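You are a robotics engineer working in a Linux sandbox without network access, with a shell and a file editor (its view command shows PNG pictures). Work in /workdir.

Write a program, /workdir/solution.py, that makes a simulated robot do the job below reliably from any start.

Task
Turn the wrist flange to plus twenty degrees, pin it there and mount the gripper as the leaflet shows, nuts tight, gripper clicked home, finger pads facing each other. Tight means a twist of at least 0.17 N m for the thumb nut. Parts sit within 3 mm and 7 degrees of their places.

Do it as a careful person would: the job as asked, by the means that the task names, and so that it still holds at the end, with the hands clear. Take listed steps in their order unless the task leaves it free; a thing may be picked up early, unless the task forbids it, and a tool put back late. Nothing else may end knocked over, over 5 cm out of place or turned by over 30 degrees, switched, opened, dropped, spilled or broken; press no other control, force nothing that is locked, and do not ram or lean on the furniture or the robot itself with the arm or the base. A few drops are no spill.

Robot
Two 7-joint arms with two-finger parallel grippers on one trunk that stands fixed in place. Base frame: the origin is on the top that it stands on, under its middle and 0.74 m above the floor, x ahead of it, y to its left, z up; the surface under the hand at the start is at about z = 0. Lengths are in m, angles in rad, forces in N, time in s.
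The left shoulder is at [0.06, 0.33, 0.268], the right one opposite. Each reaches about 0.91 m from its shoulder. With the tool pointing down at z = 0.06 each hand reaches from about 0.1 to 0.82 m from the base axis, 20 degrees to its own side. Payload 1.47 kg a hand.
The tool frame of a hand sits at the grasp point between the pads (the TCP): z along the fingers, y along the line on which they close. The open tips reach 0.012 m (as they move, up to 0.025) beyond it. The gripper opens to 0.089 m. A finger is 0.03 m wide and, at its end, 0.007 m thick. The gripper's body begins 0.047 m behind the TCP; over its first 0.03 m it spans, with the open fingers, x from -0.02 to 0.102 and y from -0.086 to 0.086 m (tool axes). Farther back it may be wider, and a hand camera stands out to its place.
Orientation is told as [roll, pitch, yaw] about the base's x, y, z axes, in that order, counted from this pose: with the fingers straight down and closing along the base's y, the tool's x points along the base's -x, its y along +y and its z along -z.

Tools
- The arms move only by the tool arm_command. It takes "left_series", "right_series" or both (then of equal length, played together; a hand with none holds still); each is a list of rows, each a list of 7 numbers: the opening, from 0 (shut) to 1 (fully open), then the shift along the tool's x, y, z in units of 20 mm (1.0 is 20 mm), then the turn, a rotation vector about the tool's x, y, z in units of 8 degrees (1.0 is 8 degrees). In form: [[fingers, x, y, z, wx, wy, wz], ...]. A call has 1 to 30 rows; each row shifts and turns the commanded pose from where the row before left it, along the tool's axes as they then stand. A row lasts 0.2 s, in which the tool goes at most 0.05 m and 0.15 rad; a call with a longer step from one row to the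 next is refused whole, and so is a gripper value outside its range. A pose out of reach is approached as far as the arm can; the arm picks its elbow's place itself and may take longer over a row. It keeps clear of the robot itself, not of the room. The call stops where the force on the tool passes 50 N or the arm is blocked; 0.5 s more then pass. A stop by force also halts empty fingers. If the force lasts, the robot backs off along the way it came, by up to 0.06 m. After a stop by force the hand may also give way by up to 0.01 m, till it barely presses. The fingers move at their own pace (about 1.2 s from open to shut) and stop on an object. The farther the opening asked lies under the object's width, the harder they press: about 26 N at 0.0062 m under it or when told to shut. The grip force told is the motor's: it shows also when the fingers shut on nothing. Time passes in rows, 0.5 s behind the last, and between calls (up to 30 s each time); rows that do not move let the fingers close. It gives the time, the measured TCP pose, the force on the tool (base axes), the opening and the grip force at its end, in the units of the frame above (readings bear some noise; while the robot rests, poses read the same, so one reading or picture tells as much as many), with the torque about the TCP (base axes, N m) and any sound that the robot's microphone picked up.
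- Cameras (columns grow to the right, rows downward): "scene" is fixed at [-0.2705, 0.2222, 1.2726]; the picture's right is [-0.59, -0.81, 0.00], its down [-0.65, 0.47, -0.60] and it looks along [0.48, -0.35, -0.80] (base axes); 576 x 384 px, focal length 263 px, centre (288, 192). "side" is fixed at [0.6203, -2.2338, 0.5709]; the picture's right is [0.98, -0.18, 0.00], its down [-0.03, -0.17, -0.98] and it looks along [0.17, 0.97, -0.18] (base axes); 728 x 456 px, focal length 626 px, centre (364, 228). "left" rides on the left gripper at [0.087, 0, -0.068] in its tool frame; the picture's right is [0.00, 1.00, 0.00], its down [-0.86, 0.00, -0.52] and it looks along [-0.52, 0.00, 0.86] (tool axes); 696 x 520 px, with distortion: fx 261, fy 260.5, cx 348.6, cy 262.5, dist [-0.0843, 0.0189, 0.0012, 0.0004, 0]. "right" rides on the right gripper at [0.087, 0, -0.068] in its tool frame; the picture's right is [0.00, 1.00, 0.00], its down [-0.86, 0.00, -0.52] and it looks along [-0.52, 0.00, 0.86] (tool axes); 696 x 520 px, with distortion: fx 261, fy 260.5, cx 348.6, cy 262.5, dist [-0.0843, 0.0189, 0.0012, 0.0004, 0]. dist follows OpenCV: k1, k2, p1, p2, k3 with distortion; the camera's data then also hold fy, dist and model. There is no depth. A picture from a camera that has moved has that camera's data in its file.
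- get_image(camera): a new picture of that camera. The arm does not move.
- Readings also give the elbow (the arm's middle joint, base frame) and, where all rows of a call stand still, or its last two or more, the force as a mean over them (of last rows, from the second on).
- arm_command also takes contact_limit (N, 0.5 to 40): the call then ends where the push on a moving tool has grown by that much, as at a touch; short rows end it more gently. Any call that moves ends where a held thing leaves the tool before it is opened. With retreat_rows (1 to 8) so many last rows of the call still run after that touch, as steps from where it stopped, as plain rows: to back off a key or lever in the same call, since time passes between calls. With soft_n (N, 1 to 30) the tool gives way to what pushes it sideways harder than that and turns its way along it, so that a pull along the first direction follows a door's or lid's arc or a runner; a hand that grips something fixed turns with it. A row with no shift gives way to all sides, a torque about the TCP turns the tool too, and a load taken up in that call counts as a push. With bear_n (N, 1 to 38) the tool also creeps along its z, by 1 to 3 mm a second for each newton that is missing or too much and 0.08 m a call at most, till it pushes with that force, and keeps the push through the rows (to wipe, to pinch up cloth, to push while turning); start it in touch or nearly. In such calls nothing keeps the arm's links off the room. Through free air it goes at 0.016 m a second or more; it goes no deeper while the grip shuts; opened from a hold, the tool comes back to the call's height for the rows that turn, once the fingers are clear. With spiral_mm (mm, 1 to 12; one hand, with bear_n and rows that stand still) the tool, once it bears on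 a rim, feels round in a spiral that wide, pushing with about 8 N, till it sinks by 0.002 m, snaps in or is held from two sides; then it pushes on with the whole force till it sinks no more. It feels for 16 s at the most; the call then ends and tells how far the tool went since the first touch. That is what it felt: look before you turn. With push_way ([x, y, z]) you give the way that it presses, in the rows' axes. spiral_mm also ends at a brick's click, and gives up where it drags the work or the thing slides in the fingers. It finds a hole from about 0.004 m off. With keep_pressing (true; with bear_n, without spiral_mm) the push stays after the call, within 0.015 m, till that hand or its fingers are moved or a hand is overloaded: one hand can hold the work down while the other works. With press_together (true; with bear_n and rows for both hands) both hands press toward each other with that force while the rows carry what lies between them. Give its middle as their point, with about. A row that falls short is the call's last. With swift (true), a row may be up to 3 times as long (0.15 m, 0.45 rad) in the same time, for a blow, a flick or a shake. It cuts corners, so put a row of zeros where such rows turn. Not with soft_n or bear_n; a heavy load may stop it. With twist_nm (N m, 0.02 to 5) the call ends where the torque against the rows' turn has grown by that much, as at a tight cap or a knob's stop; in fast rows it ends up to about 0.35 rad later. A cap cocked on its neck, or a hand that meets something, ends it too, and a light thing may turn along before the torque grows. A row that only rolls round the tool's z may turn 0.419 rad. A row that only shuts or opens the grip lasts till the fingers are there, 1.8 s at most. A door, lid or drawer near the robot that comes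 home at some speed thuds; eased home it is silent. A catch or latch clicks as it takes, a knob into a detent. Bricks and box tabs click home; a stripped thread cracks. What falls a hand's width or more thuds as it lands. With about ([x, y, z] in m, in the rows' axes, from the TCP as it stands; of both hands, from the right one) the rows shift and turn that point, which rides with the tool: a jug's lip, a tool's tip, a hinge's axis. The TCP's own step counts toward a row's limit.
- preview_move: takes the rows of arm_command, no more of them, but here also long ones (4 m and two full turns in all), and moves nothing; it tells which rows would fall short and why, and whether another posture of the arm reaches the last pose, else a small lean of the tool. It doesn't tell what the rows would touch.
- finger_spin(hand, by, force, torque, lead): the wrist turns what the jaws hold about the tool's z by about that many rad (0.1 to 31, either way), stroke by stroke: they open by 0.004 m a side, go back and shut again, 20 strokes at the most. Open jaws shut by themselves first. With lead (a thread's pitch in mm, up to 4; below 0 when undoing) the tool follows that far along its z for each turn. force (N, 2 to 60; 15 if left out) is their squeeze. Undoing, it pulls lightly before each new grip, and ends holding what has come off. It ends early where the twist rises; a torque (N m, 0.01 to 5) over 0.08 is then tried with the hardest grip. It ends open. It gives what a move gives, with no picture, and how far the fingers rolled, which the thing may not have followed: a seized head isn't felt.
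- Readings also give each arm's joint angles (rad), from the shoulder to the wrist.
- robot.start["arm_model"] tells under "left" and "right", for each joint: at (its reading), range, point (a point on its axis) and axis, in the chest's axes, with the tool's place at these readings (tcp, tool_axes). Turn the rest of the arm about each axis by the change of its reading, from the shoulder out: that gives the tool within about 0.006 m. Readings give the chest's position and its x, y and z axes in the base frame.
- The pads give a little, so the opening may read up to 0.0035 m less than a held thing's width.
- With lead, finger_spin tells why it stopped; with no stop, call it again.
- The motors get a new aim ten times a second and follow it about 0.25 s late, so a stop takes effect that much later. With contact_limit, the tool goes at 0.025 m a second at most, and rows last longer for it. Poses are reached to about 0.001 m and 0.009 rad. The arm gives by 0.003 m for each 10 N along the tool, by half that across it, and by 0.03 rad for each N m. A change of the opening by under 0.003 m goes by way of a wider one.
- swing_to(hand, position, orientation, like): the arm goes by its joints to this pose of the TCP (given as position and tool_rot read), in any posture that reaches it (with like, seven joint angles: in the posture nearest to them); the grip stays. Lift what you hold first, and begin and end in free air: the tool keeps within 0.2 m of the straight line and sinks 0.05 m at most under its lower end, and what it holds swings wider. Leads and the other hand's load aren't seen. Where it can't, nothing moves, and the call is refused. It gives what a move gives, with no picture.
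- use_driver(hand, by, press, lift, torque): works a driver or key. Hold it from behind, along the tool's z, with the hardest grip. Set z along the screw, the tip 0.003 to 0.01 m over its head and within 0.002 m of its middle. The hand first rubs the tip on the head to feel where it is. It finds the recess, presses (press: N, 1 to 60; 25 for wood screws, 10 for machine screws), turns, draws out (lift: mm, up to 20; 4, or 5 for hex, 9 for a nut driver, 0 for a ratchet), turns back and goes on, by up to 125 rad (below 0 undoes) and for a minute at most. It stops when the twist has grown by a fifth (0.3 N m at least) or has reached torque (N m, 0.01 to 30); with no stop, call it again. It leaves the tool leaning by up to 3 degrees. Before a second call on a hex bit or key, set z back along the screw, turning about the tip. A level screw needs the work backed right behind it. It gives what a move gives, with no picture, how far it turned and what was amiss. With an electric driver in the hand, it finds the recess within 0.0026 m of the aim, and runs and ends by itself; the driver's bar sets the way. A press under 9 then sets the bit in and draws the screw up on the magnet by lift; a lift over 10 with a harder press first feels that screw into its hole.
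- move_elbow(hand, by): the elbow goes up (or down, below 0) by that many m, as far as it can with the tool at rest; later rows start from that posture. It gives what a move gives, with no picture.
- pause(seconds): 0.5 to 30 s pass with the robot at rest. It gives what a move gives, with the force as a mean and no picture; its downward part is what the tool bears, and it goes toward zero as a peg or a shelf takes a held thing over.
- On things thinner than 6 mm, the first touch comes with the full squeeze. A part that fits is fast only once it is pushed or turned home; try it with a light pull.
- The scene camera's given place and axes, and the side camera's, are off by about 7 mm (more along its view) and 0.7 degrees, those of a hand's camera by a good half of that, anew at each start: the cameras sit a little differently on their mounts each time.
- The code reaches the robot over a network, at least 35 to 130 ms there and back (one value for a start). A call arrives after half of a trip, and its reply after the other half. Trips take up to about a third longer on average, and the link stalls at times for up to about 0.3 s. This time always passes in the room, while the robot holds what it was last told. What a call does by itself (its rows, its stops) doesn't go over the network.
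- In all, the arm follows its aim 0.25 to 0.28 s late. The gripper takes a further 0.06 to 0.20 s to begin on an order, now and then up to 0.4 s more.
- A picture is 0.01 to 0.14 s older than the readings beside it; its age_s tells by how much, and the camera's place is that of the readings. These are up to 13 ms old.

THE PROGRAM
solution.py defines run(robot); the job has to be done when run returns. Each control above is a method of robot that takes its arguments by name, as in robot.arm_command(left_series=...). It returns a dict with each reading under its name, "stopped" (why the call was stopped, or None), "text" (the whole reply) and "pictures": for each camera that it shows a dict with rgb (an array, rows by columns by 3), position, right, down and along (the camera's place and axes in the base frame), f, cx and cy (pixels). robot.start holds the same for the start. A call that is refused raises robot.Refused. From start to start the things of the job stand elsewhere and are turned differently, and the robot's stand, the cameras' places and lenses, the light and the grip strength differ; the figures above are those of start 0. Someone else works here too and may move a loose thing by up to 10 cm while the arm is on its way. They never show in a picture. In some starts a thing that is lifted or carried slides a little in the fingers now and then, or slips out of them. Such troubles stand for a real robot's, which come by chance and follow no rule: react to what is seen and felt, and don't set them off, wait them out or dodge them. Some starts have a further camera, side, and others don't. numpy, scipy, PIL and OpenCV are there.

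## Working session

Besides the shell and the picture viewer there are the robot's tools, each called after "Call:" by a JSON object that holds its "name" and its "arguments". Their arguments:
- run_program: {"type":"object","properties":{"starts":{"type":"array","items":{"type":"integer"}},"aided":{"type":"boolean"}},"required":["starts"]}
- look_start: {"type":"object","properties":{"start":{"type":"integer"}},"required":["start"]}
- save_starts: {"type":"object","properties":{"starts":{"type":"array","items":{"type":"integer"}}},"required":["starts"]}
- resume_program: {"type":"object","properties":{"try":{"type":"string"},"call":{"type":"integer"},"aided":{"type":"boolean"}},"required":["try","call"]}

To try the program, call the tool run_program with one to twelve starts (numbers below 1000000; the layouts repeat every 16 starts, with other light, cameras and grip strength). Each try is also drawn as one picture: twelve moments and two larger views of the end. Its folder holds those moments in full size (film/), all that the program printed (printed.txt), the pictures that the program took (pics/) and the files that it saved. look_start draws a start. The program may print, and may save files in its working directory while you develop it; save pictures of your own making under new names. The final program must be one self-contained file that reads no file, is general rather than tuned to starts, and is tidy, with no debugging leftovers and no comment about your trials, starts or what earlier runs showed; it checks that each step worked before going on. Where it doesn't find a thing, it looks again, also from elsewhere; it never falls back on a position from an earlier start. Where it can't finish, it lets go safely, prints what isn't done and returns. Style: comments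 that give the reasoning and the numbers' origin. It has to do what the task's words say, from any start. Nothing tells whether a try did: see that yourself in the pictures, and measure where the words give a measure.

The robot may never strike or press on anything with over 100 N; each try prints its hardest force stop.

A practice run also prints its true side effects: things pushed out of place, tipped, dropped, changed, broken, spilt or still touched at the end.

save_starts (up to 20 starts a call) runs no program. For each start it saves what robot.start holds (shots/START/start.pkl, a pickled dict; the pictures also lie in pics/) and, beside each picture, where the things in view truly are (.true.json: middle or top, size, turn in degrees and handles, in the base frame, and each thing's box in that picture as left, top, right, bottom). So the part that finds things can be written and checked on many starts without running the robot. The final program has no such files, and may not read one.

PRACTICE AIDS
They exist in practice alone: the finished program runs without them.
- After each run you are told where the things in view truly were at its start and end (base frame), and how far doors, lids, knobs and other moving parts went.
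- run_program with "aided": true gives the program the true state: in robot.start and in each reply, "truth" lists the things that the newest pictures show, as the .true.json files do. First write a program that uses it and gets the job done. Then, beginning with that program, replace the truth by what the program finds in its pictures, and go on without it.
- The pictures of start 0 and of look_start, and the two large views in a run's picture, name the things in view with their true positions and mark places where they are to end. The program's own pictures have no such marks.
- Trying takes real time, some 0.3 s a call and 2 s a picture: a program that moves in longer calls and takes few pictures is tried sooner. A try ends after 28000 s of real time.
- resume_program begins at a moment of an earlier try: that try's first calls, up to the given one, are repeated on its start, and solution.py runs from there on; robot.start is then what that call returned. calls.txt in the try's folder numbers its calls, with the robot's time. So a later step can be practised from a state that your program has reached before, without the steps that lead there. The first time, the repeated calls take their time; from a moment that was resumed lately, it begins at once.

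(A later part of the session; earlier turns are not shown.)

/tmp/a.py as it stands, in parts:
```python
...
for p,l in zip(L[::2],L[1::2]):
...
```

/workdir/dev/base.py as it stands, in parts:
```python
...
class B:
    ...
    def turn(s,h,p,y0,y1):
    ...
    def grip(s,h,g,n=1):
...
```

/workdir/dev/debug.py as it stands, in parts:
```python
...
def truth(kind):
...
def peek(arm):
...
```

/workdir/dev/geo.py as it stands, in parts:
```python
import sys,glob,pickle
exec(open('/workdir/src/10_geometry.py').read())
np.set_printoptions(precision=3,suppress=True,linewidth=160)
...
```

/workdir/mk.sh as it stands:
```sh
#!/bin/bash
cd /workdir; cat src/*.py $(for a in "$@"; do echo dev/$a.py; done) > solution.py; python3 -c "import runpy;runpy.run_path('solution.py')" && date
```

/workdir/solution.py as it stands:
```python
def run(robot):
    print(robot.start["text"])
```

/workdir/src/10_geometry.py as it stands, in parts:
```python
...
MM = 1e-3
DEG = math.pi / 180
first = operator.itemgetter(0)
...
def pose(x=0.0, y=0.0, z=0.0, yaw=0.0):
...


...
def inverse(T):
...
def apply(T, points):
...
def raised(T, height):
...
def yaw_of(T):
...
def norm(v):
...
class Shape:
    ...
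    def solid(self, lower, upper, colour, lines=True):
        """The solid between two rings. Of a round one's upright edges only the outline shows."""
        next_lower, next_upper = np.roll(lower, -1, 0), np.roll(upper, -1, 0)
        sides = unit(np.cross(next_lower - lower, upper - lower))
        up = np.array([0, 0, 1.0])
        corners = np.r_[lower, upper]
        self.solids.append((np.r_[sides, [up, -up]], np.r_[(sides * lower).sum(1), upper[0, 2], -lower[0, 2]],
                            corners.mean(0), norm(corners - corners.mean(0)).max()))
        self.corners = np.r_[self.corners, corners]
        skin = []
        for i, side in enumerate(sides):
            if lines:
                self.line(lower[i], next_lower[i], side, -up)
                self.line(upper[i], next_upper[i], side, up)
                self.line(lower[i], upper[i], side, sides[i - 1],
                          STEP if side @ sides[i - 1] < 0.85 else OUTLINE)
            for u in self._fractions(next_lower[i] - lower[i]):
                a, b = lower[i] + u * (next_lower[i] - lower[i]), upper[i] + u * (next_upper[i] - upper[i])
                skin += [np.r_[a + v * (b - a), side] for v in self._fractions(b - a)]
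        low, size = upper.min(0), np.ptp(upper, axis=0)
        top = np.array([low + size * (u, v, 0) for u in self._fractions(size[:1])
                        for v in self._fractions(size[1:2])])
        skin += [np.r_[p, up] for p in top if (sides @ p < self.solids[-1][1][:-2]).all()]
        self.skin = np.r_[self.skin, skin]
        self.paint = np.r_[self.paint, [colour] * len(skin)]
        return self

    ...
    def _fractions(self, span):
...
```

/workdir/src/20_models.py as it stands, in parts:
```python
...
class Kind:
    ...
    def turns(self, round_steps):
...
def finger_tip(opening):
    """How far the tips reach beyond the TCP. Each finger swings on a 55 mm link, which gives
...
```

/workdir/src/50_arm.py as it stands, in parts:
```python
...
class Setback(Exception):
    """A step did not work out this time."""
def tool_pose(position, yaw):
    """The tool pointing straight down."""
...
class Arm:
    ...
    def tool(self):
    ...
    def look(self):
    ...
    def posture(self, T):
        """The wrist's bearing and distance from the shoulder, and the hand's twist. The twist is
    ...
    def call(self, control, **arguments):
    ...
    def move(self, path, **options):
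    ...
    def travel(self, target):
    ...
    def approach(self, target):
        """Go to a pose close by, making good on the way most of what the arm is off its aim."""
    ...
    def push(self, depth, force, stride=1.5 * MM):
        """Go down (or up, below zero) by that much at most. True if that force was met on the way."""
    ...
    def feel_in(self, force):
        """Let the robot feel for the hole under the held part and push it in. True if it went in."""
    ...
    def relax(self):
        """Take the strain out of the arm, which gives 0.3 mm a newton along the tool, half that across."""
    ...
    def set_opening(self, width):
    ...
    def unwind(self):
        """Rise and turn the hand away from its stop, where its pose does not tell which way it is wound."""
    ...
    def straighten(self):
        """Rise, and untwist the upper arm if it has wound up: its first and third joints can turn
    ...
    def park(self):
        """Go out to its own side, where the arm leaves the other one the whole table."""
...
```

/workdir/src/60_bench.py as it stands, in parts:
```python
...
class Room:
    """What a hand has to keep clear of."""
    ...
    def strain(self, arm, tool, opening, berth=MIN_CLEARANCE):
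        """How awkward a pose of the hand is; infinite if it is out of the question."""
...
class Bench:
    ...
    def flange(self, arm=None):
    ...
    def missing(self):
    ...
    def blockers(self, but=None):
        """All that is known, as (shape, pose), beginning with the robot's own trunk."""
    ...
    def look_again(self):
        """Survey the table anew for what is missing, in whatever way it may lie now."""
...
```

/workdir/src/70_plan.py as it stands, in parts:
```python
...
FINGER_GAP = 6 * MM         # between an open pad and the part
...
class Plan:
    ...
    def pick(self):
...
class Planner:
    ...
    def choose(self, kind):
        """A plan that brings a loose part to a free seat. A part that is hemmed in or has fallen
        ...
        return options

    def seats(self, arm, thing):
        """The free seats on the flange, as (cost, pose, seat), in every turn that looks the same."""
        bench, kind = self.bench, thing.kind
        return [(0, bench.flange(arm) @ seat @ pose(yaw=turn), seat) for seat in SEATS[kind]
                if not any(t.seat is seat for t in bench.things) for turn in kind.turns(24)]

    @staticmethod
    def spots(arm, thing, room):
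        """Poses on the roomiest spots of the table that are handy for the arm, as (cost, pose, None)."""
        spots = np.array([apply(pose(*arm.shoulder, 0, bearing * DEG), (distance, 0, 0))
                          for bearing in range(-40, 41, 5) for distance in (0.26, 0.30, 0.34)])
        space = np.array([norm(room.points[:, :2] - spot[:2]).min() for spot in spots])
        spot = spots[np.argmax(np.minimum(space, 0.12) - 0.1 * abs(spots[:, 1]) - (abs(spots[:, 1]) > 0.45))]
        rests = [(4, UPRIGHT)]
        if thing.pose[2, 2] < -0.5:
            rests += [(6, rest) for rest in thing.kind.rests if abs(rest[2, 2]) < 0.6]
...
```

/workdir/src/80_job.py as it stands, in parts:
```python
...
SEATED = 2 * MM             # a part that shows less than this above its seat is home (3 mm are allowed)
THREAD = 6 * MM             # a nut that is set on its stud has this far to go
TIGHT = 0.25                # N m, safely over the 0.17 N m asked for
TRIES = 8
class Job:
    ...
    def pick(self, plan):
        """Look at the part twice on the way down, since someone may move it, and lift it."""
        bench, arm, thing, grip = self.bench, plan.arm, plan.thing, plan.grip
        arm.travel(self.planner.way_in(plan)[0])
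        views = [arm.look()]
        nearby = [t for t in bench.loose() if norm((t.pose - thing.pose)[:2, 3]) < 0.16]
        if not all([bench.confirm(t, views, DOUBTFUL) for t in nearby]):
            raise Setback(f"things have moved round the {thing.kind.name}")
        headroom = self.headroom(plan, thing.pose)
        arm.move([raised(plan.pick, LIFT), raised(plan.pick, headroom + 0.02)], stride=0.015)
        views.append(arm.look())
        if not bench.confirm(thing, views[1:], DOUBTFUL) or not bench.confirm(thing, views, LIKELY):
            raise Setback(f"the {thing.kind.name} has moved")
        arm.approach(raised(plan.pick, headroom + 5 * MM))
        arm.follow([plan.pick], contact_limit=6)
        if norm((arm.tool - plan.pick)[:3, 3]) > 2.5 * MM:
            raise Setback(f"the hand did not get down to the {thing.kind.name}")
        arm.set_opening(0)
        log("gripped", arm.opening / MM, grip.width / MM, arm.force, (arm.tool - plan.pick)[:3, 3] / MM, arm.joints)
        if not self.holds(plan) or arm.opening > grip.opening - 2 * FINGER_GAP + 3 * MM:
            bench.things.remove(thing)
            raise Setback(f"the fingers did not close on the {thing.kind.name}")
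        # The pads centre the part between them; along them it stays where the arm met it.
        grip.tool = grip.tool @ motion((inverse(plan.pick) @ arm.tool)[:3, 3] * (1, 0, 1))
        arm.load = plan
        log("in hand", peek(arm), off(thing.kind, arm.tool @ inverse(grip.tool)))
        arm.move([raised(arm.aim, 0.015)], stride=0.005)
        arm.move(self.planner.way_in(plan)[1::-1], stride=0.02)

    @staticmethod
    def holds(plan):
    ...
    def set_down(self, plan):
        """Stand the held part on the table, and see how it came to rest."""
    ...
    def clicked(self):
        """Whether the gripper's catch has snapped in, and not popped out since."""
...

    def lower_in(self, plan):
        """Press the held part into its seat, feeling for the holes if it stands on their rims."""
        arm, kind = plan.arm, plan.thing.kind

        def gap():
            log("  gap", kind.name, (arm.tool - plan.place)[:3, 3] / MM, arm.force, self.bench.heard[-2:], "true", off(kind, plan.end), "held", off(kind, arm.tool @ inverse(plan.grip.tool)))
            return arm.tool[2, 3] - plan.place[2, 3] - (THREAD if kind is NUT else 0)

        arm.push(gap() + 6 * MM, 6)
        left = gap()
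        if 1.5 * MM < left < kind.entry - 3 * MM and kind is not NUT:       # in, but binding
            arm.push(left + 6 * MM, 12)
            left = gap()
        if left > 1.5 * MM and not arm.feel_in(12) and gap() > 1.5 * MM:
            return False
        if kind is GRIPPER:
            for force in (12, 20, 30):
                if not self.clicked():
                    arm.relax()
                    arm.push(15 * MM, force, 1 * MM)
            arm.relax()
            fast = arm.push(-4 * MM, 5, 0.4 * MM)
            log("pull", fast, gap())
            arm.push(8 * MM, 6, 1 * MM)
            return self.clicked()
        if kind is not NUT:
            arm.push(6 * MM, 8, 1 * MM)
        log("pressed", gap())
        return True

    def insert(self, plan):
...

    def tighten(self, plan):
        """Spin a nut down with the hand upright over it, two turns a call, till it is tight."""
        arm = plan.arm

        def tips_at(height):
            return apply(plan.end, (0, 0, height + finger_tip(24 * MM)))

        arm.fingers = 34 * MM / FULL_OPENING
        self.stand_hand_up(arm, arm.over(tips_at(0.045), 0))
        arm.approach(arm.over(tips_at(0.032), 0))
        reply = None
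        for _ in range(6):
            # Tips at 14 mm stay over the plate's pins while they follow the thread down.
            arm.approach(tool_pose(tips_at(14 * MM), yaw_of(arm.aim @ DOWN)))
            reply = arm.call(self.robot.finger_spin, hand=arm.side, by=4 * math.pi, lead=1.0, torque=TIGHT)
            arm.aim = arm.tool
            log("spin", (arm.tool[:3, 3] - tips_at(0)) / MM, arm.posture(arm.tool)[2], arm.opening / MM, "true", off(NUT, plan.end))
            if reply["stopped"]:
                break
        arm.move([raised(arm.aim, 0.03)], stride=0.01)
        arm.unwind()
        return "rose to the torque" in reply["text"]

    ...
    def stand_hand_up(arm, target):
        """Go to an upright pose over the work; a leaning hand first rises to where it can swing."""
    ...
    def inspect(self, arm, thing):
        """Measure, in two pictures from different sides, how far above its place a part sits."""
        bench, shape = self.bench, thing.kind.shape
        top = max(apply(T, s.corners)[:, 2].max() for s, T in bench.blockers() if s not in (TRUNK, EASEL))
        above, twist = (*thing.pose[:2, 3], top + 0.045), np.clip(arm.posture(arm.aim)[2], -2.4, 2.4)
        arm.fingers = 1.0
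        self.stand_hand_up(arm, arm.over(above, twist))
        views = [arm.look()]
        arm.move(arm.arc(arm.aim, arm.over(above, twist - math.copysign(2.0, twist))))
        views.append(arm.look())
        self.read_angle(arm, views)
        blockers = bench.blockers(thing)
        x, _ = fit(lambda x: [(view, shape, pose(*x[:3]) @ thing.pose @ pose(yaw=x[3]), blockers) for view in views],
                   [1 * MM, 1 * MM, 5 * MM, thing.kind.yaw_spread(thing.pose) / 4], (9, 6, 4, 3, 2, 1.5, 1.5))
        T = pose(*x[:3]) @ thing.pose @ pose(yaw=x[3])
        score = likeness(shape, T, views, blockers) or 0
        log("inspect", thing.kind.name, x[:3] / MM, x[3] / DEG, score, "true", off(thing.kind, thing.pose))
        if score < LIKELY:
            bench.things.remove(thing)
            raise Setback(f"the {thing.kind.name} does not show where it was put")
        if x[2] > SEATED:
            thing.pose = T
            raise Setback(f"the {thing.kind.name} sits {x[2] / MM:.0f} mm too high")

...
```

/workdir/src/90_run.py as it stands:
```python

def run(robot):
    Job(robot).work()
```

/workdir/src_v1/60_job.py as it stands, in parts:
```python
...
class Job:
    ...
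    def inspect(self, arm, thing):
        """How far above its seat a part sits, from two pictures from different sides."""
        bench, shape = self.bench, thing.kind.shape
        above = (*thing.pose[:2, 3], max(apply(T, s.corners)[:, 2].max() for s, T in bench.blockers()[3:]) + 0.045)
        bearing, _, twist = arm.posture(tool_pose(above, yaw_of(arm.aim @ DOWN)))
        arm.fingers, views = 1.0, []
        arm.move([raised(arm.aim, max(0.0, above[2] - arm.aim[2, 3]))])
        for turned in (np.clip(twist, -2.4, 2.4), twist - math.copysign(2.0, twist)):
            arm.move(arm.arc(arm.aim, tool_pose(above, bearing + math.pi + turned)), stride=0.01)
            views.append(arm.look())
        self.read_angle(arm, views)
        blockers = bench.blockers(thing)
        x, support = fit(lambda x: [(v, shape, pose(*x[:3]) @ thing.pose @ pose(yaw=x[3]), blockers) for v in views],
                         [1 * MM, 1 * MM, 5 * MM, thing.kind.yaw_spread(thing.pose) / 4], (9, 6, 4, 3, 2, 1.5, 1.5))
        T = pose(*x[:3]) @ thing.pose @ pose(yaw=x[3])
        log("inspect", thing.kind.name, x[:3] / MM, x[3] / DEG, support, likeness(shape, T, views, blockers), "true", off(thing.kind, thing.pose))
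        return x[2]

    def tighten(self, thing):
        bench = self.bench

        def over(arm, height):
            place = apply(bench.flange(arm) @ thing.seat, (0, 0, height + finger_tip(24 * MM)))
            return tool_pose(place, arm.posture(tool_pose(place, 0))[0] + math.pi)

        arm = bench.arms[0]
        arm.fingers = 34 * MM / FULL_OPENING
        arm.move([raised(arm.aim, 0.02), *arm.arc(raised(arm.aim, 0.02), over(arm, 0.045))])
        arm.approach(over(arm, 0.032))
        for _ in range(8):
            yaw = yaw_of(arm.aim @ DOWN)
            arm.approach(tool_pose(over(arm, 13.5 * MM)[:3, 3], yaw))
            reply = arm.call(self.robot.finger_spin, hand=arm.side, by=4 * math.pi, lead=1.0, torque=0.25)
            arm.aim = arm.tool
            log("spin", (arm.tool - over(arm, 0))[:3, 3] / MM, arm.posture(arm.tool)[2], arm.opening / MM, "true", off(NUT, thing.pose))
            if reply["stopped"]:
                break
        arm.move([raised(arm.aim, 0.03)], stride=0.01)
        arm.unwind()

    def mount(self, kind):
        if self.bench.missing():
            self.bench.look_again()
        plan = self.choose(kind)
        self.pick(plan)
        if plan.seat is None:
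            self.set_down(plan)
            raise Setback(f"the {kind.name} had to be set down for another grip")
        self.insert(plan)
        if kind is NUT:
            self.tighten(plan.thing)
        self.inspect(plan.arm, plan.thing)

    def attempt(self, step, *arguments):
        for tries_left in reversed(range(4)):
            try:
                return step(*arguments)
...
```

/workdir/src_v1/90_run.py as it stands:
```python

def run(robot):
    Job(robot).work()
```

```bash
cd /workdir && cp -r src /tmp/src_014 && python3 - <<'E'
import re
def sub(f,a,b):
    s=open(f).read(); assert s.count(a)==1,(f,a,s.count(a)); open(f,'w').write(s.replace(a,b))
sub('src/10_geometry.py','''        low, size = upper.min(0), np.ptp(upper, axis=0)
        top = np.array([low + size * (u, v, 0) for u in self._fractions(size[:1])
                        for v in self._fractions(size[1:2])])
        skin += [np.r_[p, up] for p in top if (sides @ p < self.solids[-1][1][:-2]).all()]
''','''        for ring, normal in ((upper, up), (lower, -up)):
            low, size = ring.min(0), np.ptp(ring, axis=0)
            grid = [low + size * (u, v, 0) for u in self._fractions(size[:1]) for v in self._fractions(size[1:2])]
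            skin += [np.r_[p, normal] for p in grid if (sides @ p < (sides * lower).sum(1)).all()]
''')
sub('src/70_plan.py','''        bench, kind = self.bench, thing.kind
        return [(0, bench.flange(arm) @ seat @ pose(yaw=turn), seat) for seat in SEATS[kind]
                if not any(t.seat is seat for t in bench.things) for turn in kind.turns(24)]
''','''        kind, flange = thing.kind, self.bench.flange(arm)
        twins = [t.pose for t in self.bench.things if t.kind is kind and t is not thing]
        free = [seat for seat in SEATS[kind] if all(norm((flange @ seat - T)[:3, 3]) > 0.02 for T in twins)]
        return [(0, flange @ seat @ pose(yaw=turn), seat) for seat in free for turn in kind.turns(24)]
''')
f='src/80_job.py'
sub(f,'''        if norm((arm.tool - plan.pick)[:3, 3]) > 2.5 * MM:
            raise Setback(f"the hand did not get down to the {thing.kind.name}")
        arm.set_opening(0)
''','''        if arm.tool[2, 3] > plan.pick[2, 3] + 3 * MM:
            raise Setback(f"the hand did not get down to the {thing.kind.name}")
        arm.approach(plan.pick)
        arm.set_opening(0)
''')
sub(f,'''        arm.load = plan
        log("in hand", peek(arm), off(thing.kind, arm.tool @ inverse(grip.tool)))
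        arm.move([raised(arm.aim, 0.015)], stride=0.005)
''','''        log("in hand", peek(arm), off(thing.kind, arm.tool @ inverse(grip.tool)))
        if arm.push(-0.015, 15, 5 * MM):
            raise Setback(f"the {thing.kind.name} is stuck where it is")
        arm.load = plan
''')
sub(f,'''    def lower_in(self, plan):''','''    def press_till_click(self, arm):
        """Press down, harder each time, unless the gripper's catch holds already. True if it does."""
        for force in (12, 20, 30):
            if not self.clicked():
                arm.push(15 * MM, force, 1 * MM)
                arm.relax()
        return self.clicked()

    def lower_in(self, plan):''')
sub(f,'''        arm.push(gap() + 6 * MM, 6)
        left = gap()
        if 1.5 * MM < left < kind.entry - 3 * MM and kind is not NUT:       # in, but binding
            arm.push(left + 6 * MM, 12)
            left = gap()
        if left > 1.5 * MM and not arm.feel_in(12) and gap() > 1.5 * MM:
            return False
        if kind is GRIPPER:
            for force in (12, 20, 30):
                if not self.clicked():
                    arm.relax()
                    arm.push(15 * MM, force, 1 * MM)
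            arm.relax()
            fast = arm.push(-4 * MM, 5, 0.4 * MM)
            log("pull", fast, gap())
            arm.push(8 * MM, 6, 1 * MM)
            return self.clicked()
        if kind is not NUT:
            arm.push(6 * MM, 8, 1 * MM)
        log("pressed", gap())
        return True
''','''        # A finger is not pressed beyond its seat: a push on one jaw can lever the gripper's catch open.
        beyond = -0.3 * MM if kind is FINGER else 6 * MM
        arm.push(gap() + beyond, 6)
        if 0.8 * MM < gap() < kind.entry - 3 * MM and kind is not NUT:      # in, but binding
            arm.push(gap() + beyond, 12)
        if gap() > 1.5 * MM and not arm.feel_in(12) and gap() > 1.5 * MM:
            return False
        if kind is not GRIPPER:
            return True
        arm.relax()
        withstands_pull = self.press_till_click(arm) and arm.push(-4 * MM, 5, 0.4 * MM)
        log("pull", withstands_pull, gap())
        return self.clicked()
''')
s=open(f).read()
a=s.index('    def tighten(self, plan):'); b=s.index('    @staticmethod\n    def stand_hand_up')
s=s[:a]+'''    def spin_nut(self, plan, way):
        """Spin a nut down (way 1) or off its thread (way -1), with the hand upright over it and two
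        turns a call. True if it got tight."""
        arm = plan.arm

        def tips_at(height):
            return apply(plan.end, (0, 0, height + finger_tip(24 * MM)))

        arm.fingers = 34 * MM / FULL_OPENING
        self.stand_hand_up(arm, arm.over(tips_at(0.045), 0))
        arm.approach(arm.over(tips_at(0.032), 0))
        for _ in range(6):
            # Tips at 14 mm stay over the plate's pins while they follow the thread, 1 mm a turn.
            arm.approach(tool_pose(tips_at(14 * MM), yaw_of(arm.aim @ DOWN)))
            arm.call(self.robot.finger_spin, hand=arm.side, by=way * 4 * math.pi, lead=way * 1.0,
                     torque=TIGHT if way > 0 else 2 * TIGHT)
            arm.aim = arm.tool
            log("spin", (arm.tool[:3, 3] - tips_at(0)) / MM, arm.posture(arm.tool)[2], arm.opening / MM, "true", off(NUT, plan.end))
            if arm.state["stopped"]:
                break
        tight = "rose to the torque" in arm.state["text"]
        arm.set_opening(34 * MM)
        arm.move([raised(arm.aim, 0.03)], stride=0.01)
        arm.unwind()
        return tight

'''+s[b:]
a=s.index('        if x[2] > SEATED:')
s=s[:a]+'''        return x[2]

    def mount(self, kind):
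        """Bring one part of the kind to its seat, and check that it sits there."""
        if self.bench.missing():
            self.bench.look_again()
        plan = self.planner.choose(kind)
        self.planner.failed.append((plan.arm, plan.pick))
        self.pick(plan)
        if plan.seat is None:
            self.set_down(plan)
            raise Setback(f"the {kind.name} had to be set down for another grip")
        self.insert(plan)
        fast = kind is not NUT or self.spin_nut(plan, 1)
        height = self.inspect(plan.arm, plan.thing)
        if height > SEATED or not fast:
            if kind is NUT:
                self.spin_nut(plan, -1)
            plan.thing.pose = raised(plan.end, THREAD if kind is NUT else height)
            raise Setback(f"the {kind.name} did not go home")
        plan.thing.seat = plan.seat

    def secure_gripper(self):
        """If the catch has popped open under the work on the fingers, press on both their tops."""
        if self.clicked():
            return
        arm = self.bench.arms[0]
        opening = 17 * MM           # each tip then lies over a finger's top, 12 mm off the middle
        top = apply(SEATS[FINGER][0], FINGER.shape.corners)[:, 2].max()
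        over = min((self.bench.flange(arm) @ tool_pose((0, 0, top + finger_tip(opening)), yaw * DEG) for yaw in (90, -90)),
                   key=lambda T: abs(arm.posture(T)[2]))
        arm.fingers = opening / FULL_OPENING
        arm.travel(raised(over, 0.02))
        for height in (10 * MM, 5 * MM):
            arm.approach(raised(over, height))
        self.press_till_click(arm)
        arm.move([raised(over, 0.02)], stride=0.005)
        if not self.clicked():
            raise Setback("the gripper's catch did not take")

    # ---- The whole ----

    def clear_hand(self):
        """After a setback: put down what the hand still holds, open it and rise."""
        bench, arm = self.bench, self.bench.arms[0]
        plan = arm.load
        if plan:
            arm.call(self.robot.pause, seconds=2)       # fingers that have lost the part shut
            if self.holds(plan):
                arm.straighten()
                room = Room(bench.blockers(plan.thing))
                _, plan.end, plan.seat = min(self.planner.spots(arm, plan.thing, room), key=lambda spot: (
                    spot[0] + room.strain(arm, spot[1] @ plan.grip.tool, plan.grip.opening)))
                self.set_down(plan)
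            else:
                log("LOST", truth(plan.thing.kind))
                bench.things.remove(plan.thing)
                arm.load = None
        if arm.fingers * FULL_OPENING < arm.opening - 2 * MM:
            arm.set_opening(arm.opening + 2 * FINGER_GAP)
        arm.straighten()

    def withdraw(self):
        self.clear_hand()
        for arm in self.bench.arms:
            arm.park()

    def attempt(self, step, *arguments):
        """Repeat a step till it works, with the hand cleared after each setback. False if it never did."""
        for tried in range(TRIES):
            try:
                if tried:
                    self.clear_hand()
                step(*arguments)
                return True
            except (Setback, self.robot.Refused) as setback:
                log("SETBACK", setback, self.bench.arms[0].joints)
                print(f"Setback: {setback}.")
        return False

    def work(self):
        """Take the steps in the leaflet's order. Returns the names of those that were not done."""
        steps = [("find the stand and the parts", self.bench.get_bearings),
                 ("turn the flange to +20 degrees", self.turn_flange)]
        steps += [(f"fit the {ordinal}{kind.name}", self.mount, kind) for kind, seats in SEATS.items()
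                  for ordinal in (("first ", "second ") if len(seats) > 1 else ("",))]
        steps += [("make sure that the gripper is clicked home", self.secure_gripper)]
        while steps and self.attempt(*steps[0][1:]):
            del steps[0]
        if not self.attempt(self.withdraw):
            steps += [("take the hands clear",)]
        log("DONE", self.clicked(), self.bench.heard, steps)
        return [first(step) for step in steps]
'''
open(f,'w').write(s)
open('src/90_run.py','w').write('''

def run(robot):
    undone = Job(robot).work()
    print("Not done: " + "; ".join(undone) + "." if undone else "The gripper is mounted.")
''')
E
grep -h 'pull' runs/01[0-4]*/log.txt | grep -v finger | awk '{print $4,$5}' | sort | uniq -c; grep -h 'finger_spin' runs/014_start31/log.txt | cut -c1-400
```

```text
      9 pull True
[160 352s v41]    > finger_spin fingers rolled: 12.566 | strokes: 6
[162 404s v41]    > finger_spin fingers rolled: 12.566 | strokes: 6
[164 456s v41]    > finger_spin fingers rolled: 12.566 | strokes: 6
[166 518s v41]    > finger_spin fingers rolled: 12.06 | strokes: 7
[168 544s v41]    > finger_spin fingers rolled: 0.838 | strokes: 2 | stopped: the twist at the wrist rose to the torque asked for
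[200 641s v47]    > finger_spin fingers rolled: 12.566 | strokes: 5
[202 691s v47]    > finger_spin fingers rolled: 12.566 | strokes: 5
[204 741s v47]    > finger_spin fingers rolled: 12.566 | strokes: 5
[206 781s v47]    > finger_spin fingers rolled: 4.468 | strokes: 4 | stopped: the twist at the wrist rose to the torque asked for
```

```bash
cd /workdir && python3 - <<'E'
def sub(f,a,b):
    s=open(f).read(); assert s.count(a)==1,(f,a,s.count(a)); open(f,'w').write(s.replace(a,b))
sub('src/80_job.py','''        withstands_pull = self.press_till_click(arm) and arm.push(-4 * MM, 5, 0.4 * MM)
        log("pull", withstands_pull, gap())
        return self.clicked()
''','''        self.press_till_click(arm)
        withstands_pull = arm.push(-4 * MM, 5, 0.4 * MM)
        log("pull", withstands_pull, gap())
        self.press_till_click(arm)
        return withstands_pull
''')
E
grep calib runs/014_start26/log.txt
cat > dev/probe.py <<'E'
def _run(robot):
    j=Job(robot); b=j.bench; b.arms.reverse(); b.heard+=['snap','pop']
    b.stand=pose(0.2797,0.0100); b.angle=20.36*DEG
    log(j.attempt(j.secure_gripper), b.heard, b.arms[0].look() and truth(FINGER), truth(GRIPPER)); j.withdraw()
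E
./mk.sh debug probe
```

```text
[23 43s v8] calib left [ 0.22  2.53 -7.28] [ 0.3   0.12 -0.3 ] [279.28   9.71] 0.04 0.02 0.81
[44 76s v17] calib right [-1.6   4.74 -2.96] [-0.09  0.15 -0.1 ] [279.74  10.1 ] 0.08 0.04 0.81
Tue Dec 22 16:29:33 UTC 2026
```

Call:
{"name": "resume_program", "arguments": {"try": "014_start26", "call": 280, "aided": true}}

```text
start 26: the program ran to its end; ended at 804 s after 9 calls; force stops 0; side effects: none; picture: runs/016_start26/film.png
truly, at the start (base frame, m): index pin middle [0.471, 0.174, 0.024], turned -70.0 degrees; adapter plate middle [0.315, 0.173, 0.011], turned 77.0 degrees; gripper finger middle [0.29, -0.406, 0.024], turned -64.0 degrees; gripper finger middle [0.368, -0.122, 0.024], turned 10.0 degrees; thumb nut middle [0.391, 0.075, 0.01], turned -23.0 degrees; air gripper middle [0.446, 0.044, 0.03], turned -174.0 degrees; wrist flange middle [0.277, 0.01, 0.102], turned to -0.0 degrees (shut -45.0, open 45.0); leaflet middle [0.612, 0.125, 0.133], turned -91.0 degrees; pin block middle [0.125, 0.112, 0.015], turned -91.0 degrees
truly, at the end (base frame, m): index pin middle [0.227, -0.009, 0.109], turned -84.0 degrees; adapter plate middle [0.28, 0.009, 0.12], turned -69.0 degrees; gripper finger middle [0.265, 0.004, 0.195], turned -69.0 degrees; gripper finger middle [0.295, 0.015, 0.195], turned 110.0 degrees; thumb nut middle [0.269, 0.041, 0.13], turned -84.0 degrees; air gripper middle [0.28, 0.009, 0.151], turned 110.0 degrees
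truly, parts that move: wrist flange turns from -45 (shut) to 45 (open) degrees: -0 at the start, -0.5 to 20.7 on the way, 20.3 at the end
```

```bash
cd /workdir; cat runs/016_start26/log.txt | cut -c1-250; cat runs/016_start26/calls.txt | tail -10
```

```text
[4 795s v-1]    > arm_command heard: snap
[6 796s v0] True ['snap', 'pop', 'snap'] [([0.265, 0.004, 0.195], -69.0, 0, 0.171), ([0.295, 0.015, 0.195], 110.0, 0, 0.171)] [([0.28, 0.009, 0.151], 110.0, 0, 0.121)]
[9 804s v0] real 22.87 cpu 0.1
280 787.8 s get_image
281 789.6 s arm_command
282 790.5 s arm_command
283 791.3 s arm_command
284 794.8 s arm_command
285 796.2 s arm_command
286 796.2 s get_image
287 797.0 s arm_command
288 797.8 s arm_command
289 803.9 s arm_command
```

```bash
cd /workdir && ./mk.sh debug && cat > /tmp/sum.sh <<'E'
#!/bin/bash
for d in /workdir/runs/$1_start*; do echo "== $(basename $d)"; grep -E 'SETBACK|LOST|examine|pull False|DONE|DROP|left the tool|heard: [^s]' $d/log.txt | cut -c1-${2:-150}; grep -v '^Setback\|^The gripper is' $d/printed.txt | head -8; done
E
chmod +x /tmp/sum.sh
```

```text
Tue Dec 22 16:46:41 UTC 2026
```

Call:
{"name": "run_program", "arguments": {"starts": [34,35,36,37,38,39,41,43,45,46,47,48]}}

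```text
start 34: the simulator could not run this start; take another

start 35: the simulator could not run this start; take another

start 36: the program ran to its end; ended at 1079 s after 326 calls; force stops 0; side effects: none; picture: runs/017_start36/film.png
truly, at the start (base frame, m): index pin middle [0.367, 0.164, 0.024], turned 81.0 degrees; adapter plate middle [0.282, 0.2, 0.011], turned 2.0 degrees; gripper finger middle [0.255, -0.08, 0.024], turned -32.0 degrees; gripper finger middle [0.283, -0.154, 0.024], turned -170.0 degrees; thumb nut middle [0.066, 0.173, 0.01], turned 36.0 degrees; thumb nut middle [0.315, -0.064, 0.01], turned -176.0 degrees; air gripper middle [0.377, 0.026, 0.03], turned 29.0 degrees; wrist flange middle [0.227, 0.01, 0.102], turned to -0.0 degrees (shut -45.0, open 45.0); leaflet middle [0.538, 0.015, 0.133], turned -89.0 degrees
truly, at the end (base frame, m): index pin middle [0.177, -0.009, 0.109], turned 35.0 degrees; adapter plate middle [0.229, 0.01, 0.12], turned -70.0 degrees; gripper finger middle [0.244, 0.016, 0.195], turned 110.0 degrees; gripper finger middle [0.215, 0.005, 0.195], turned -70.0 degrees; thumb nut middle [0.219, 0.041, 0.13], turned 35.0 degrees; thumb nut middle [0.241, -0.021, 0.13], turned -102.0 degrees; air gripper middle [0.229, 0.01, 0.151], turned 110.0 degrees
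truly, parts that move: wrist flange turns from -45 (shut) to 45 (open) degrees: -0 at the start, -0.1 to 20.6 on the way, 19.9 at the end
Setback: the air gripper has moved.
The gripper is mounted.

start 37: the simulator could not run this start; take another

start 38: the simulator could not run this start; take another

start 39: the program ran to its end; ended at 1061 s after 271 calls; force stops 0; side effects: none; picture: runs/017_start39/film.png
truly, at the start (base frame, m): index pin middle [0.304, 0.018, 0.024], turned -122.0 degrees; adapter plate middle [0.34, 0.124, 0.011], turned 179.0 degrees; gripper finger middle [0.361, -0.158, 0.024], turned 69.0 degrees; gripper finger middle [0.123, -0.16, 0.024], turned -99.0 degrees; thumb nut middle [0.265, -0.396, 0.01], turned 138.0 degrees; thumb nut middle [0.247, -0.222, 0.01], turned -165.0 degrees; air gripper middle [0.196, -0.287, 0.03], turned 157.0 degrees; leaflet middle [0.516, -0.214, 0.133], turned -85.0 degrees; wrist flange middle [0.227, -0.09, 0.102], turned to -0.0 degrees (shut -45.0, open 45.0); pin block middle [0.14, 0.062, 0.015], turned -90.0 degrees
truly, at the end (base frame, m): index pin middle [0.177, -0.109, 0.109], turned -115.0 degrees; dowel middle [0.243, -0.085, 0.11], turned -116.0 degrees; adapter plate middle [0.23, -0.09, 0.12], turned -70.0 degrees; gripper finger middle [0.245, -0.084, 0.195], turned 110.0 degrees; gripper finger middle [0.216, -0.095, 0.195], turned -70.0 degrees; thumb nut middle [0.241, -0.121, 0.13], turned -139.0 degrees; thumb nut middle [0.219, -0.059, 0.13], turned -136.0 degrees; air gripper middle [0.23, -0.09, 0.151], turned -70.0 degrees
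truly, parts that move: wrist flange turns from -45 (shut) to 45 (open) degrees: -0 at the start, -0.8 to 20.7 on the way, 20 at the end
The gripper is mounted.

start 41: the program ran to its end; ended at 1085 s after 328 calls; force stops 0; side effects: none; picture: runs/017_start41/film.png
truly, at the start (base frame, m): index pin middle [0.378, 0.277, 0.024], turned -42.0 degrees; dowel middle [0.174, 0.188, 0.033], turned -123.0 degrees; adapter plate middle [0.384, 0.15, 0.011], turned 51.0 degrees; gripper finger middle [0.385, -0.135, 0.024], turned 77.0 degrees; gripper finger middle [0.317, -0.139, 0.024], turned 104.0 degrees; thumb nut middle [0.139, 0.118, 0.01], turned -142.0 degrees; thumb nut middle [0.238, -0.095, 0.01], turned 27.0 degrees; air gripper middle [0.162, -0.252, 0.03], turned 86.0 degrees; wrist flange middle [0.277, 0.01, 0.102], turned to -0.0 degrees (shut -45.0, open 45.0); leaflet middle [0.604, 0.01, 0.133], turned -90.0 degrees; pin block middle [0.185, 0.205, 0.015], turned -123.0 degrees
truly, at the end (base frame, m): index pin middle [0.227, -0.009, 0.109], turned -114.0 degrees; dowel middle [0.293, 0.015, 0.11], turned -66.0 degrees; adapter plate middle [0.28, 0.01, 0.12], turned -70.0 degrees; gripper finger middle [0.265, 0.004, 0.195], turned -70.0 degrees; gripper finger middle [0.295, 0.015, 0.195], turned 110.0 degrees; thumb nut middle [0.269, 0.041, 0.13], turned 177.0 degrees; thumb nut middle [0.291, -0.021, 0.13], turned 40.0 degrees; air gripper middle [0.28, 0.01, 0.151], turned -70.0 degrees
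truly, parts that move: wrist flange turns from -45 (shut) to 45 (open) degrees: -0 at the start, -0.1 to 20.6 on the way, 19.9 at the end
Setback: the left arm was stopped on its way.
The gripper is mounted.

start 43: the program ran to its end; ended at 1010 s after 305 calls; force stops 0; side effects: none; picture: runs/017_start43/film.png
truly, at the start (base frame, m): index pin middle [0.36, 0.186, 0.024], turned 161.0 degrees; dowel middle [0.22, 0.039, 0.033], turned -66.0 degrees; adapter plate middle [0.311, 0.091, 0.011], turned 73.0 degrees; gripper finger middle [0.264, -0.422, 0.024], turned -140.0 degrees; gripper finger middle [0.122, -0.031, 0.024], turned 44.0 degrees; thumb nut middle [0.405, -0.066, 0.01], turned -66.0 degrees; thumb nut middle [0.311, -0.422, 0.01], turned -118.0 degrees; air gripper middle [0.289, -0.275, 0.03], turned -124.0 degrees; wrist flange middle [0.227, -0.09, 0.102], turned to -0.0 degrees (shut -45.0, open 45.0); leaflet middle [0.545, -0.1, 0.133], turned -89.0 degrees; pin block middle [0.211, 0.057, 0.015], turned -66.0 degrees
truly, at the end (base frame, m): index pin middle [0.177, -0.109, 0.109], turned 125.0 degrees; dowel middle [0.243, -0.085, 0.11], turned -84.0 degrees; adapter plate middle [0.231, -0.09, 0.12], turned -70.0 degrees; gripper finger middle [0.216, -0.096, 0.195], turned -69.0 degrees; gripper finger middle [0.245, -0.084, 0.195], turned 110.0 degrees; thumb nut middle [0.219, -0.059, 0.13], turned -46.0 degrees; thumb nut middle [0.241, -0.121, 0.13], turned -39.0 degrees; air gripper middle [0.23, -0.09, 0.151], turned -69.0 degrees
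truly, parts that move: wrist flange turns from -45 (shut) to 45 (open) degrees: -0 at the start, -0.7 to 20.3 on the way, 20.3 at the end
Setback: the gripper finger had to be set down for another grip.
The gripper is mounted.

start 45: the simulator could not run this start; take another

start 46: the program did not end by itself; ended at 182 s after 63 calls; force stops 0; side effects: none; picture: runs/017_start46/film.png
truly, at the start (base frame, m): index pin middle [0.081, 0.066, 0.024], turned 106.0 degrees; dowel middle [0.228, 0.11, 0.033], turned -91.0 degrees; adapter plate middle [0.244, 0.234, 0.011], turned 38.0 degrees; gripper finger middle [0.34, -0.189, 0.024], turned 99.0 degrees; gripper finger middle [0.331, -0.115, 0.024], turned 147.0 degrees; thumb nut middle [0.33, -0.024, 0.01], turned 92.0 degrees; thumb nut middle [0.265, -0.351, 0.01], turned -68.0 degrees; air gripper middle [0.314, -0.276, 0.03], turned 45.0 degrees; leaflet middle [0.528, 0.018, 0.133], turned -92.0 degrees; wrist flange middle [0.227, -0.04, 0.102], turned to -0.0 degrees (shut -45.0, open 45.0); pin block middle [0.229, 0.13, 0.015], turned -91.0 degrees
truly, at the end (base frame, m): index pin middle [0.081, 0.066, 0.024], turned 106.0 degrees; dowel middle [0.228, 0.11, 0.033], turned -91.0 degrees; adapter plate middle [0.244, 0.234, 0.011], turned 38.0 degrees; gripper finger middle [0.34, -0.189, 0.024], turned 99.0 degrees; gripper finger middle [0.331, -0.115, 0.024], turned 147.0 degrees; thumb nut middle [0.33, -0.024, 0.01], turned 92.0 degrees; thumb nut middle [0.265, -0.351, 0.01], turned -68.0 degrees; air gripper middle [0.314, -0.276, 0.03], turned 45.0 degrees; pin block middle [0.229, 0.13, 0.015], turned -91.0 degrees; wrist flange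 middle [0.227, -0.041, 0.102], turned to 19.8 degrees (shut -45.0, open 45.0); leaflet middle [0.528, 0.018, 0.133], turned -92.0 degrees
truly, parts that move: wrist flange turns from -45 (shut) to 45 (open) degrees: -0 at the start, -0.5 to 19.8 on the way, 19.8 at the end

start 47: the program ran to its end; ended at 1034 s after 337 calls; force stops 0; side effects: none; picture: runs/017_start47/film.png
truly, at the start (base frame, m): index pin middle [0.243, 0.003, 0.024], turned -77.0 degrees; dowel middle [0.297, 0.257, 0.033], turned -93.0 degrees; adapter plate middle [0.416, 0.148, 0.011], turned 90.0 degrees; gripper finger middle [0.356, 0.139, 0.024], turned -67.0 degrees; gripper finger middle [0.298, -0.098, 0.024], turned 100.0 degrees; thumb nut middle [0.238, -0.193, 0.01], turned -149.0 degrees; thumb nut middle [0.133, -0.145, 0.01], turned 154.0 degrees; air gripper middle [0.399, 0.037, 0.03], turned 175.0 degrees; wrist flange middle [0.277, 0.11, 0.102], turned to -0.0 degrees (shut -45.0, open 45.0); leaflet middle [0.566, 0.209, 0.133], turned -91.0 degrees; pin block middle [0.298, 0.277, 0.015], turned -93.0 degrees
truly, at the end (base frame, m): index pin middle [0.227, 0.091, 0.109], turned -25.0 degrees; adapter plate middle [0.281, 0.11, 0.12], turned -69.0 degrees; gripper finger middle [0.266, 0.104, 0.195], turned -70.0 degrees; gripper finger middle [0.295, 0.116, 0.195], turned 110.0 degrees; thumb nut middle [0.292, 0.079, 0.13], turned -104.0 degrees; thumb nut middle [0.268, 0.141, 0.13], turned 66.0 degrees; air gripper middle [0.281, 0.11, 0.151], turned 111.0 degrees
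truly, parts that move: wrist flange turns from -45 (shut) to 45 (open) degrees: -0 at the start, -0 to 20.7 on the way, 20.5 at the end
Setback: the index pin did not go home.
Setback: the right arm was stopped on its way.
The gripper is mounted.

start 48: the program ran to its end; ended at 1366 s after 382 calls; force stops 0; side effects: none; picture: runs/017_start48/film.png
truly, at the start (base frame, m): index pin middle [0.337, 0.138, 0.024], turned -129.0 degrees; dowel middle [0.27, 0.165, 0.033], turned -109.0 degrees; adapter plate middle [0.095, 0.183, 0.011], turned -6.0 degrees; gripper finger middle [0.193, 0.107, 0.024], turned -105.0 degrees; gripper finger middle [0.318, -0.193, 0.024], turned -137.0 degrees; thumb nut middle [0.371, 0.025, 0.01], turned -166.0 degrees; thumb nut middle [0.209, -0.111, 0.01], turned 178.0 degrees; air gripper middle [0.378, -0.239, 0.03], turned 79.0 degrees; leaflet middle [0.507, 0.078, 0.133], turned -93.0 degrees; wrist flange middle [0.277, 0.01, 0.102], turned to -0.0 degrees (shut -45.0, open 45.0); pin block middle [0.276, 0.183, 0.015], turned -109.0 degrees
truly, at the end (base frame, m): index pin middle [0.227, -0.009, 0.109], turned -147.0 degrees; adapter plate middle [0.28, 0.011, 0.12], turned -70.0 degrees; gripper finger middle [0.295, 0.016, 0.195], turned 111.0 degrees; gripper finger middle [0.265, 0.005, 0.195], turned -70.0 degrees; thumb nut middle [0.291, -0.021, 0.13], turned 83.0 degrees; thumb nut middle [0.269, 0.041, 0.13], turned 159.0 degrees; air gripper middle [0.28, 0.011, 0.151], turned 110.0 degrees
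truly, parts that move: wrist flange turns from -45 (shut) to 45 (open) degrees: -0 at the start, -0.1 to 20.6 on the way, 20.1 at the end
Setback: the left arm was stopped on its way.
Setback: the left arm was stopped on its way.
Setback: the left arm was stopped on its way.
The gripper is mounted.
```

```bash
cd /workdir; free -g; nproc; cat /sys/fs/cgroup/memory.max /sys/fs/cgroup/memory.peak /sys/fs/cgroup/memory.events 2>/dev/null; ls -d runs/017*; for s in 34 35 37 38 45 46; do echo "-- $s"; ls runs/017_start$s 2>/dev/null | tr '\n' ' '; tail -3 runs/017_start$s/log.txt 2>/dev/null | cut -c1-200; tail -5 runs/017_start$s/printed.txt 2>/dev/null; done; df -h /workdir /tmp | cat; grep -h real runs/017*/log.txt
```

```text
               total        used        free      shared  buff/cache   available
Mem:               3           0           3           0           0           3
Swap:              0           0           0
2
runs/017_start34
runs/017_start35
runs/017_start36
runs/017_start37
runs/017_start38
runs/017_start39
runs/017_start41
runs/017_start43
runs/017_start45
runs/017_start46
runs/017_start47
runs/017_start48
-- 34
log.txt pics printed.txt solution.py [44 74s v17] found adapter plate [425.87 123.     0.  ] [0. 0. 1.] true None
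[44 74s v17]   candidate air gripper 0.79 [ 268.49 -275.38    0.  ] 116.84 1.0
[44 74s v17] found air gripper [ 268.49 -275.38    0.  ] [0. 0. 1.] true None
-- 35
log.txt pics printed.txt solution.py [155 405s v44] preview every row is in reach
[159 414s v45] preview every row is in reach
[162 420s v46] preview every row is in reach
Setback: the left arm was stopped on its way.
Setback: the dowel was not found.
-- 37
log.txt pics printed.txt solution.py [13 24s v3]   candidate wrist flange 0.68 [228.56  54.55   0.  ] 0.39 1.0
[23 39s v8] calib left [-2.84 -0.32  0.28] [ 0.04 -0.39  0.09] [230.26  59.72] -0.03 0.04 0.81
-- 38
log.txt pics printed.txt solution.py [157 346s v33] preview every row is in reach
[160 352s v34] preview every row is in reach
[163 359s v35] preview every row is in reach
Setback: the left arm was stopped on its way.
Setback: the left arm was stopped on its way.
Setback: the left arm was stopped on its way.
-- 45
log.txt pics printed.txt solution.py [44 73s v17] found gripper finger [ 321.54 -378.14    0.  ] [0. 0. 1.] true None
[44 73s v17] found dowel [140.96  50.63  22.  ] [0. 0. 1.] true None
[47 90s v18] angle -0.14 [-0.05 -0.01] 0.79 true []
-- 46
calls.txt film film.png log.txt pics printed.txt solution.py [59 114s v19] preview every row is in reach
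[61 119s v20] confirm index pin [0.64 0.13] -0.0 0.89 true None
[61 119s v20] confirm dowel [-0.17 -0.98] -0.0 0.79 true None
Filesystem      Size  Used Avail Use% Mounted on
/dev/vda        252G  3.2G   78G   4% /
/dev/vda        252G  3.2G   78G   4% /
[326 1079s v64] real 3019.75 cpu 201.13
[271 1061s v51] real 2944.16 cpu 174.63
[328 1085s v64] real 3042.47 cpu 193.9
[305 1010s v56] real 2849.2 cpu 197.06
[337 1034s v57] real 2958.97 cpu 206.25
[382 1366s v78] real 3363.09 cpu 213.03
```

```bash
cd /workdir && for s in 41 47 48; do grep -B3 -A1 'SETBACK' runs/017_start$s/log.txt | grep -v candidate | cut -c1-300; echo ======; done; /tmp/sum.sh 017 | grep -E '==|LOST|examine|DONE|heard'
```

```text
[116 256s v29] gripped 47.8 48.0 [-0.5  0.2 -0.3] [ 0.19 -0.11 -0.22] [ 0.58  0.11 -0.06  2.61  0.03  0.41  1.38]
[116 256s v29] in hand  None
[118 260s v29]    > arm_command heard: thud | stopped in row 6 (left hand): the held thing left the tool; the commanded pose is now the measured one
[118 260s v29] SETBACK the left arm was stopped on its way [ 0.63 -0.22 -0.12  2.52 -0.03  0.84  1.42]
[119 263s v29] LOST []
======
[77 183s v21]   gap index pin [ 0.3  -0.16  0.2 ] [-0.7  0.2  0.1] [] true None held None
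[83 192s v23] angle 19.94 [ 0.12 -0.05] 0.78 true []
[83 192s v23] inspect index pin [ 0.58 -1.12  2.03] 0.0 0.68 true None
[83 192s v23] SETBACK the index pin did not go home [ 1.07 -0.58 -0.1   2.7  -0.07  1.01 -1.94]
[84 194s v23] plan index pin 60 left 3.78 twist 0.0 -0.0 lean 0.08 0.08 open 28.4 0.57 True
--
[206 633s v41] confirm thumb nut [-0.28 -0.33] -0.0 0.83 true None
[206 633s v41] confirm thumb nut [0.12 0.14] -0.0 0.87 true None
[207 635s v41]    > arm_command right hand out of reach, approached as far as the arm can: row 1 (row 1: the arm would meet the robot's body; short by 0.007 m and 0.0 rad)
[207 635s v41] SETBACK the right arm was stopped on its way [ 0.95 -0.75  0.4   3.16  0.41  0.74 -0.33]
[210 646s v41] plan thumb nut 60 left 3.21 twist 0.06 -0.21 lean 0.08 0.08 open 36.5 1.0 True
======
[112 274s v29] gripped 48.0 48.0 [0.  0.1 0.6] [-0.14 -0.21  0.48] [ 1.78 -1.17 -1.41  3.16 -1.13  1.15  1.58]
[112 274s v29] in hand  None
[114 279s v29]    > arm_command stopped in row 8 (left hand): the held thing left the tool; the commanded pose is now the measured one
[114 279s v29] SETBACK the left arm was stopped on its way [ 1.89 -1.47 -0.81  2.9  -0.55  1.62  1.64]
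[115 282s v29] LOST []
--
[176 458s v45] confirm thumb nut [-0.13  0.69] 0.0 0.92 true None
[176 458s v45] confirm gripper finger [1.18 0.3 ] 0.34 0.78 true None
[177 460s v45]    > arm_command left hand out of reach, approached as far as the arm can: row 5 (row 5: joint 1 at its end (1 is at the shoulder); short by 0.011 m and 0.0 rad)
[177 460s v45] SETBACK the left arm was stopped on its way [ 3.06 -1.03 -1.57  2.14 -1.11  1.29  0.73]
[179 464s v45] straighten left [ 3.   -0.67 -1.25  1.68 -0.64  1.67  0.48]
--
[190 485s v47] gripped 24.4 24.5 [ 0.2 -0.5 -0.8] [-0.07 -0.67 -0.1 ] [ 1.25  0.32 -0.01  2.26  0.01  0.56 -1.34]
[190 485s v47] in hand  None
[193 489s v47]    > arm_command stopped in row 1 (left hand): the held thing left the tool; the commanded pose is now the measured one
[193 489s v47] SETBACK the left arm was stopped on its way [ 1.22  0.07  0.02  2.17  0.    0.91 -1.33]
[194 492s v47] LOST []
======
== 017_start34
== 017_start35
[95 290s v25]    > arm_command heard: thud | stopped in row 12 (left hand): the held thing left the tool; the commanded pose is now the measured one
[96 293s v25] LOST []
[130 360s v36] examine dowel [0.45, 0] [306.41 165.31  22.  ] [0. 0. 1.] true None
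== 017_start36
[242 889s v52] examine air gripper [0.78, 0.29, 0.32] [386.61 -31.65   0.  ] [0. 0. 1.] true None
[326 1079s v64] DONE True ['snap'] []
== 017_start37
== 017_start38
== 017_start39
[271 1061s v51] DONE True ['snap'] []
== 017_start41
[118 260s v29]    > arm_command heard: thud | stopped in row 6 (left hand): the held thing left the tool; the commanded pose is now the measured one
[119 263s v29] LOST []
[153 332s v40] examine adapter plate [0.82, 0.48, 0.47, 0.21, 0.21] [383.98 150.22   0.  ] [0. 0. 1.] true None
[328 1085s v64] DONE True ['thud', 'snap'] []
== 017_start43
[278 951s v52] examine gripper finger [0.72, 0.33, 0.37, 0.33, 0.32] [ 314.66 -284.64    0.  ] [0. 0. 1.] true None
[305 1010s v56] DONE True ['snap'] []
== 017_start45
== 017_start46
== 017_start47
[300 956s v51]    > arm_command heard: pop
[337 1034s v57] DONE True ['snap', 'pop', 'snap'] []
== 017_start48
[115 282s v29] LOST []
[149 356s v40] examine adapter plate [0.84, 0.54, 0.54, 0.32, 0.31] [ 99.27 182.45   0.  ] [0. 0. 1.] true None
[194 492s v47] LOST []
[225 554s v58] examine thumb nut [0.78, 0.48, 0.53, 0.59] [ 205.9  -118.68    0.  ] [0. 0. 1.] true None
[382 1366s v78] DONE True ['snap'] []
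```

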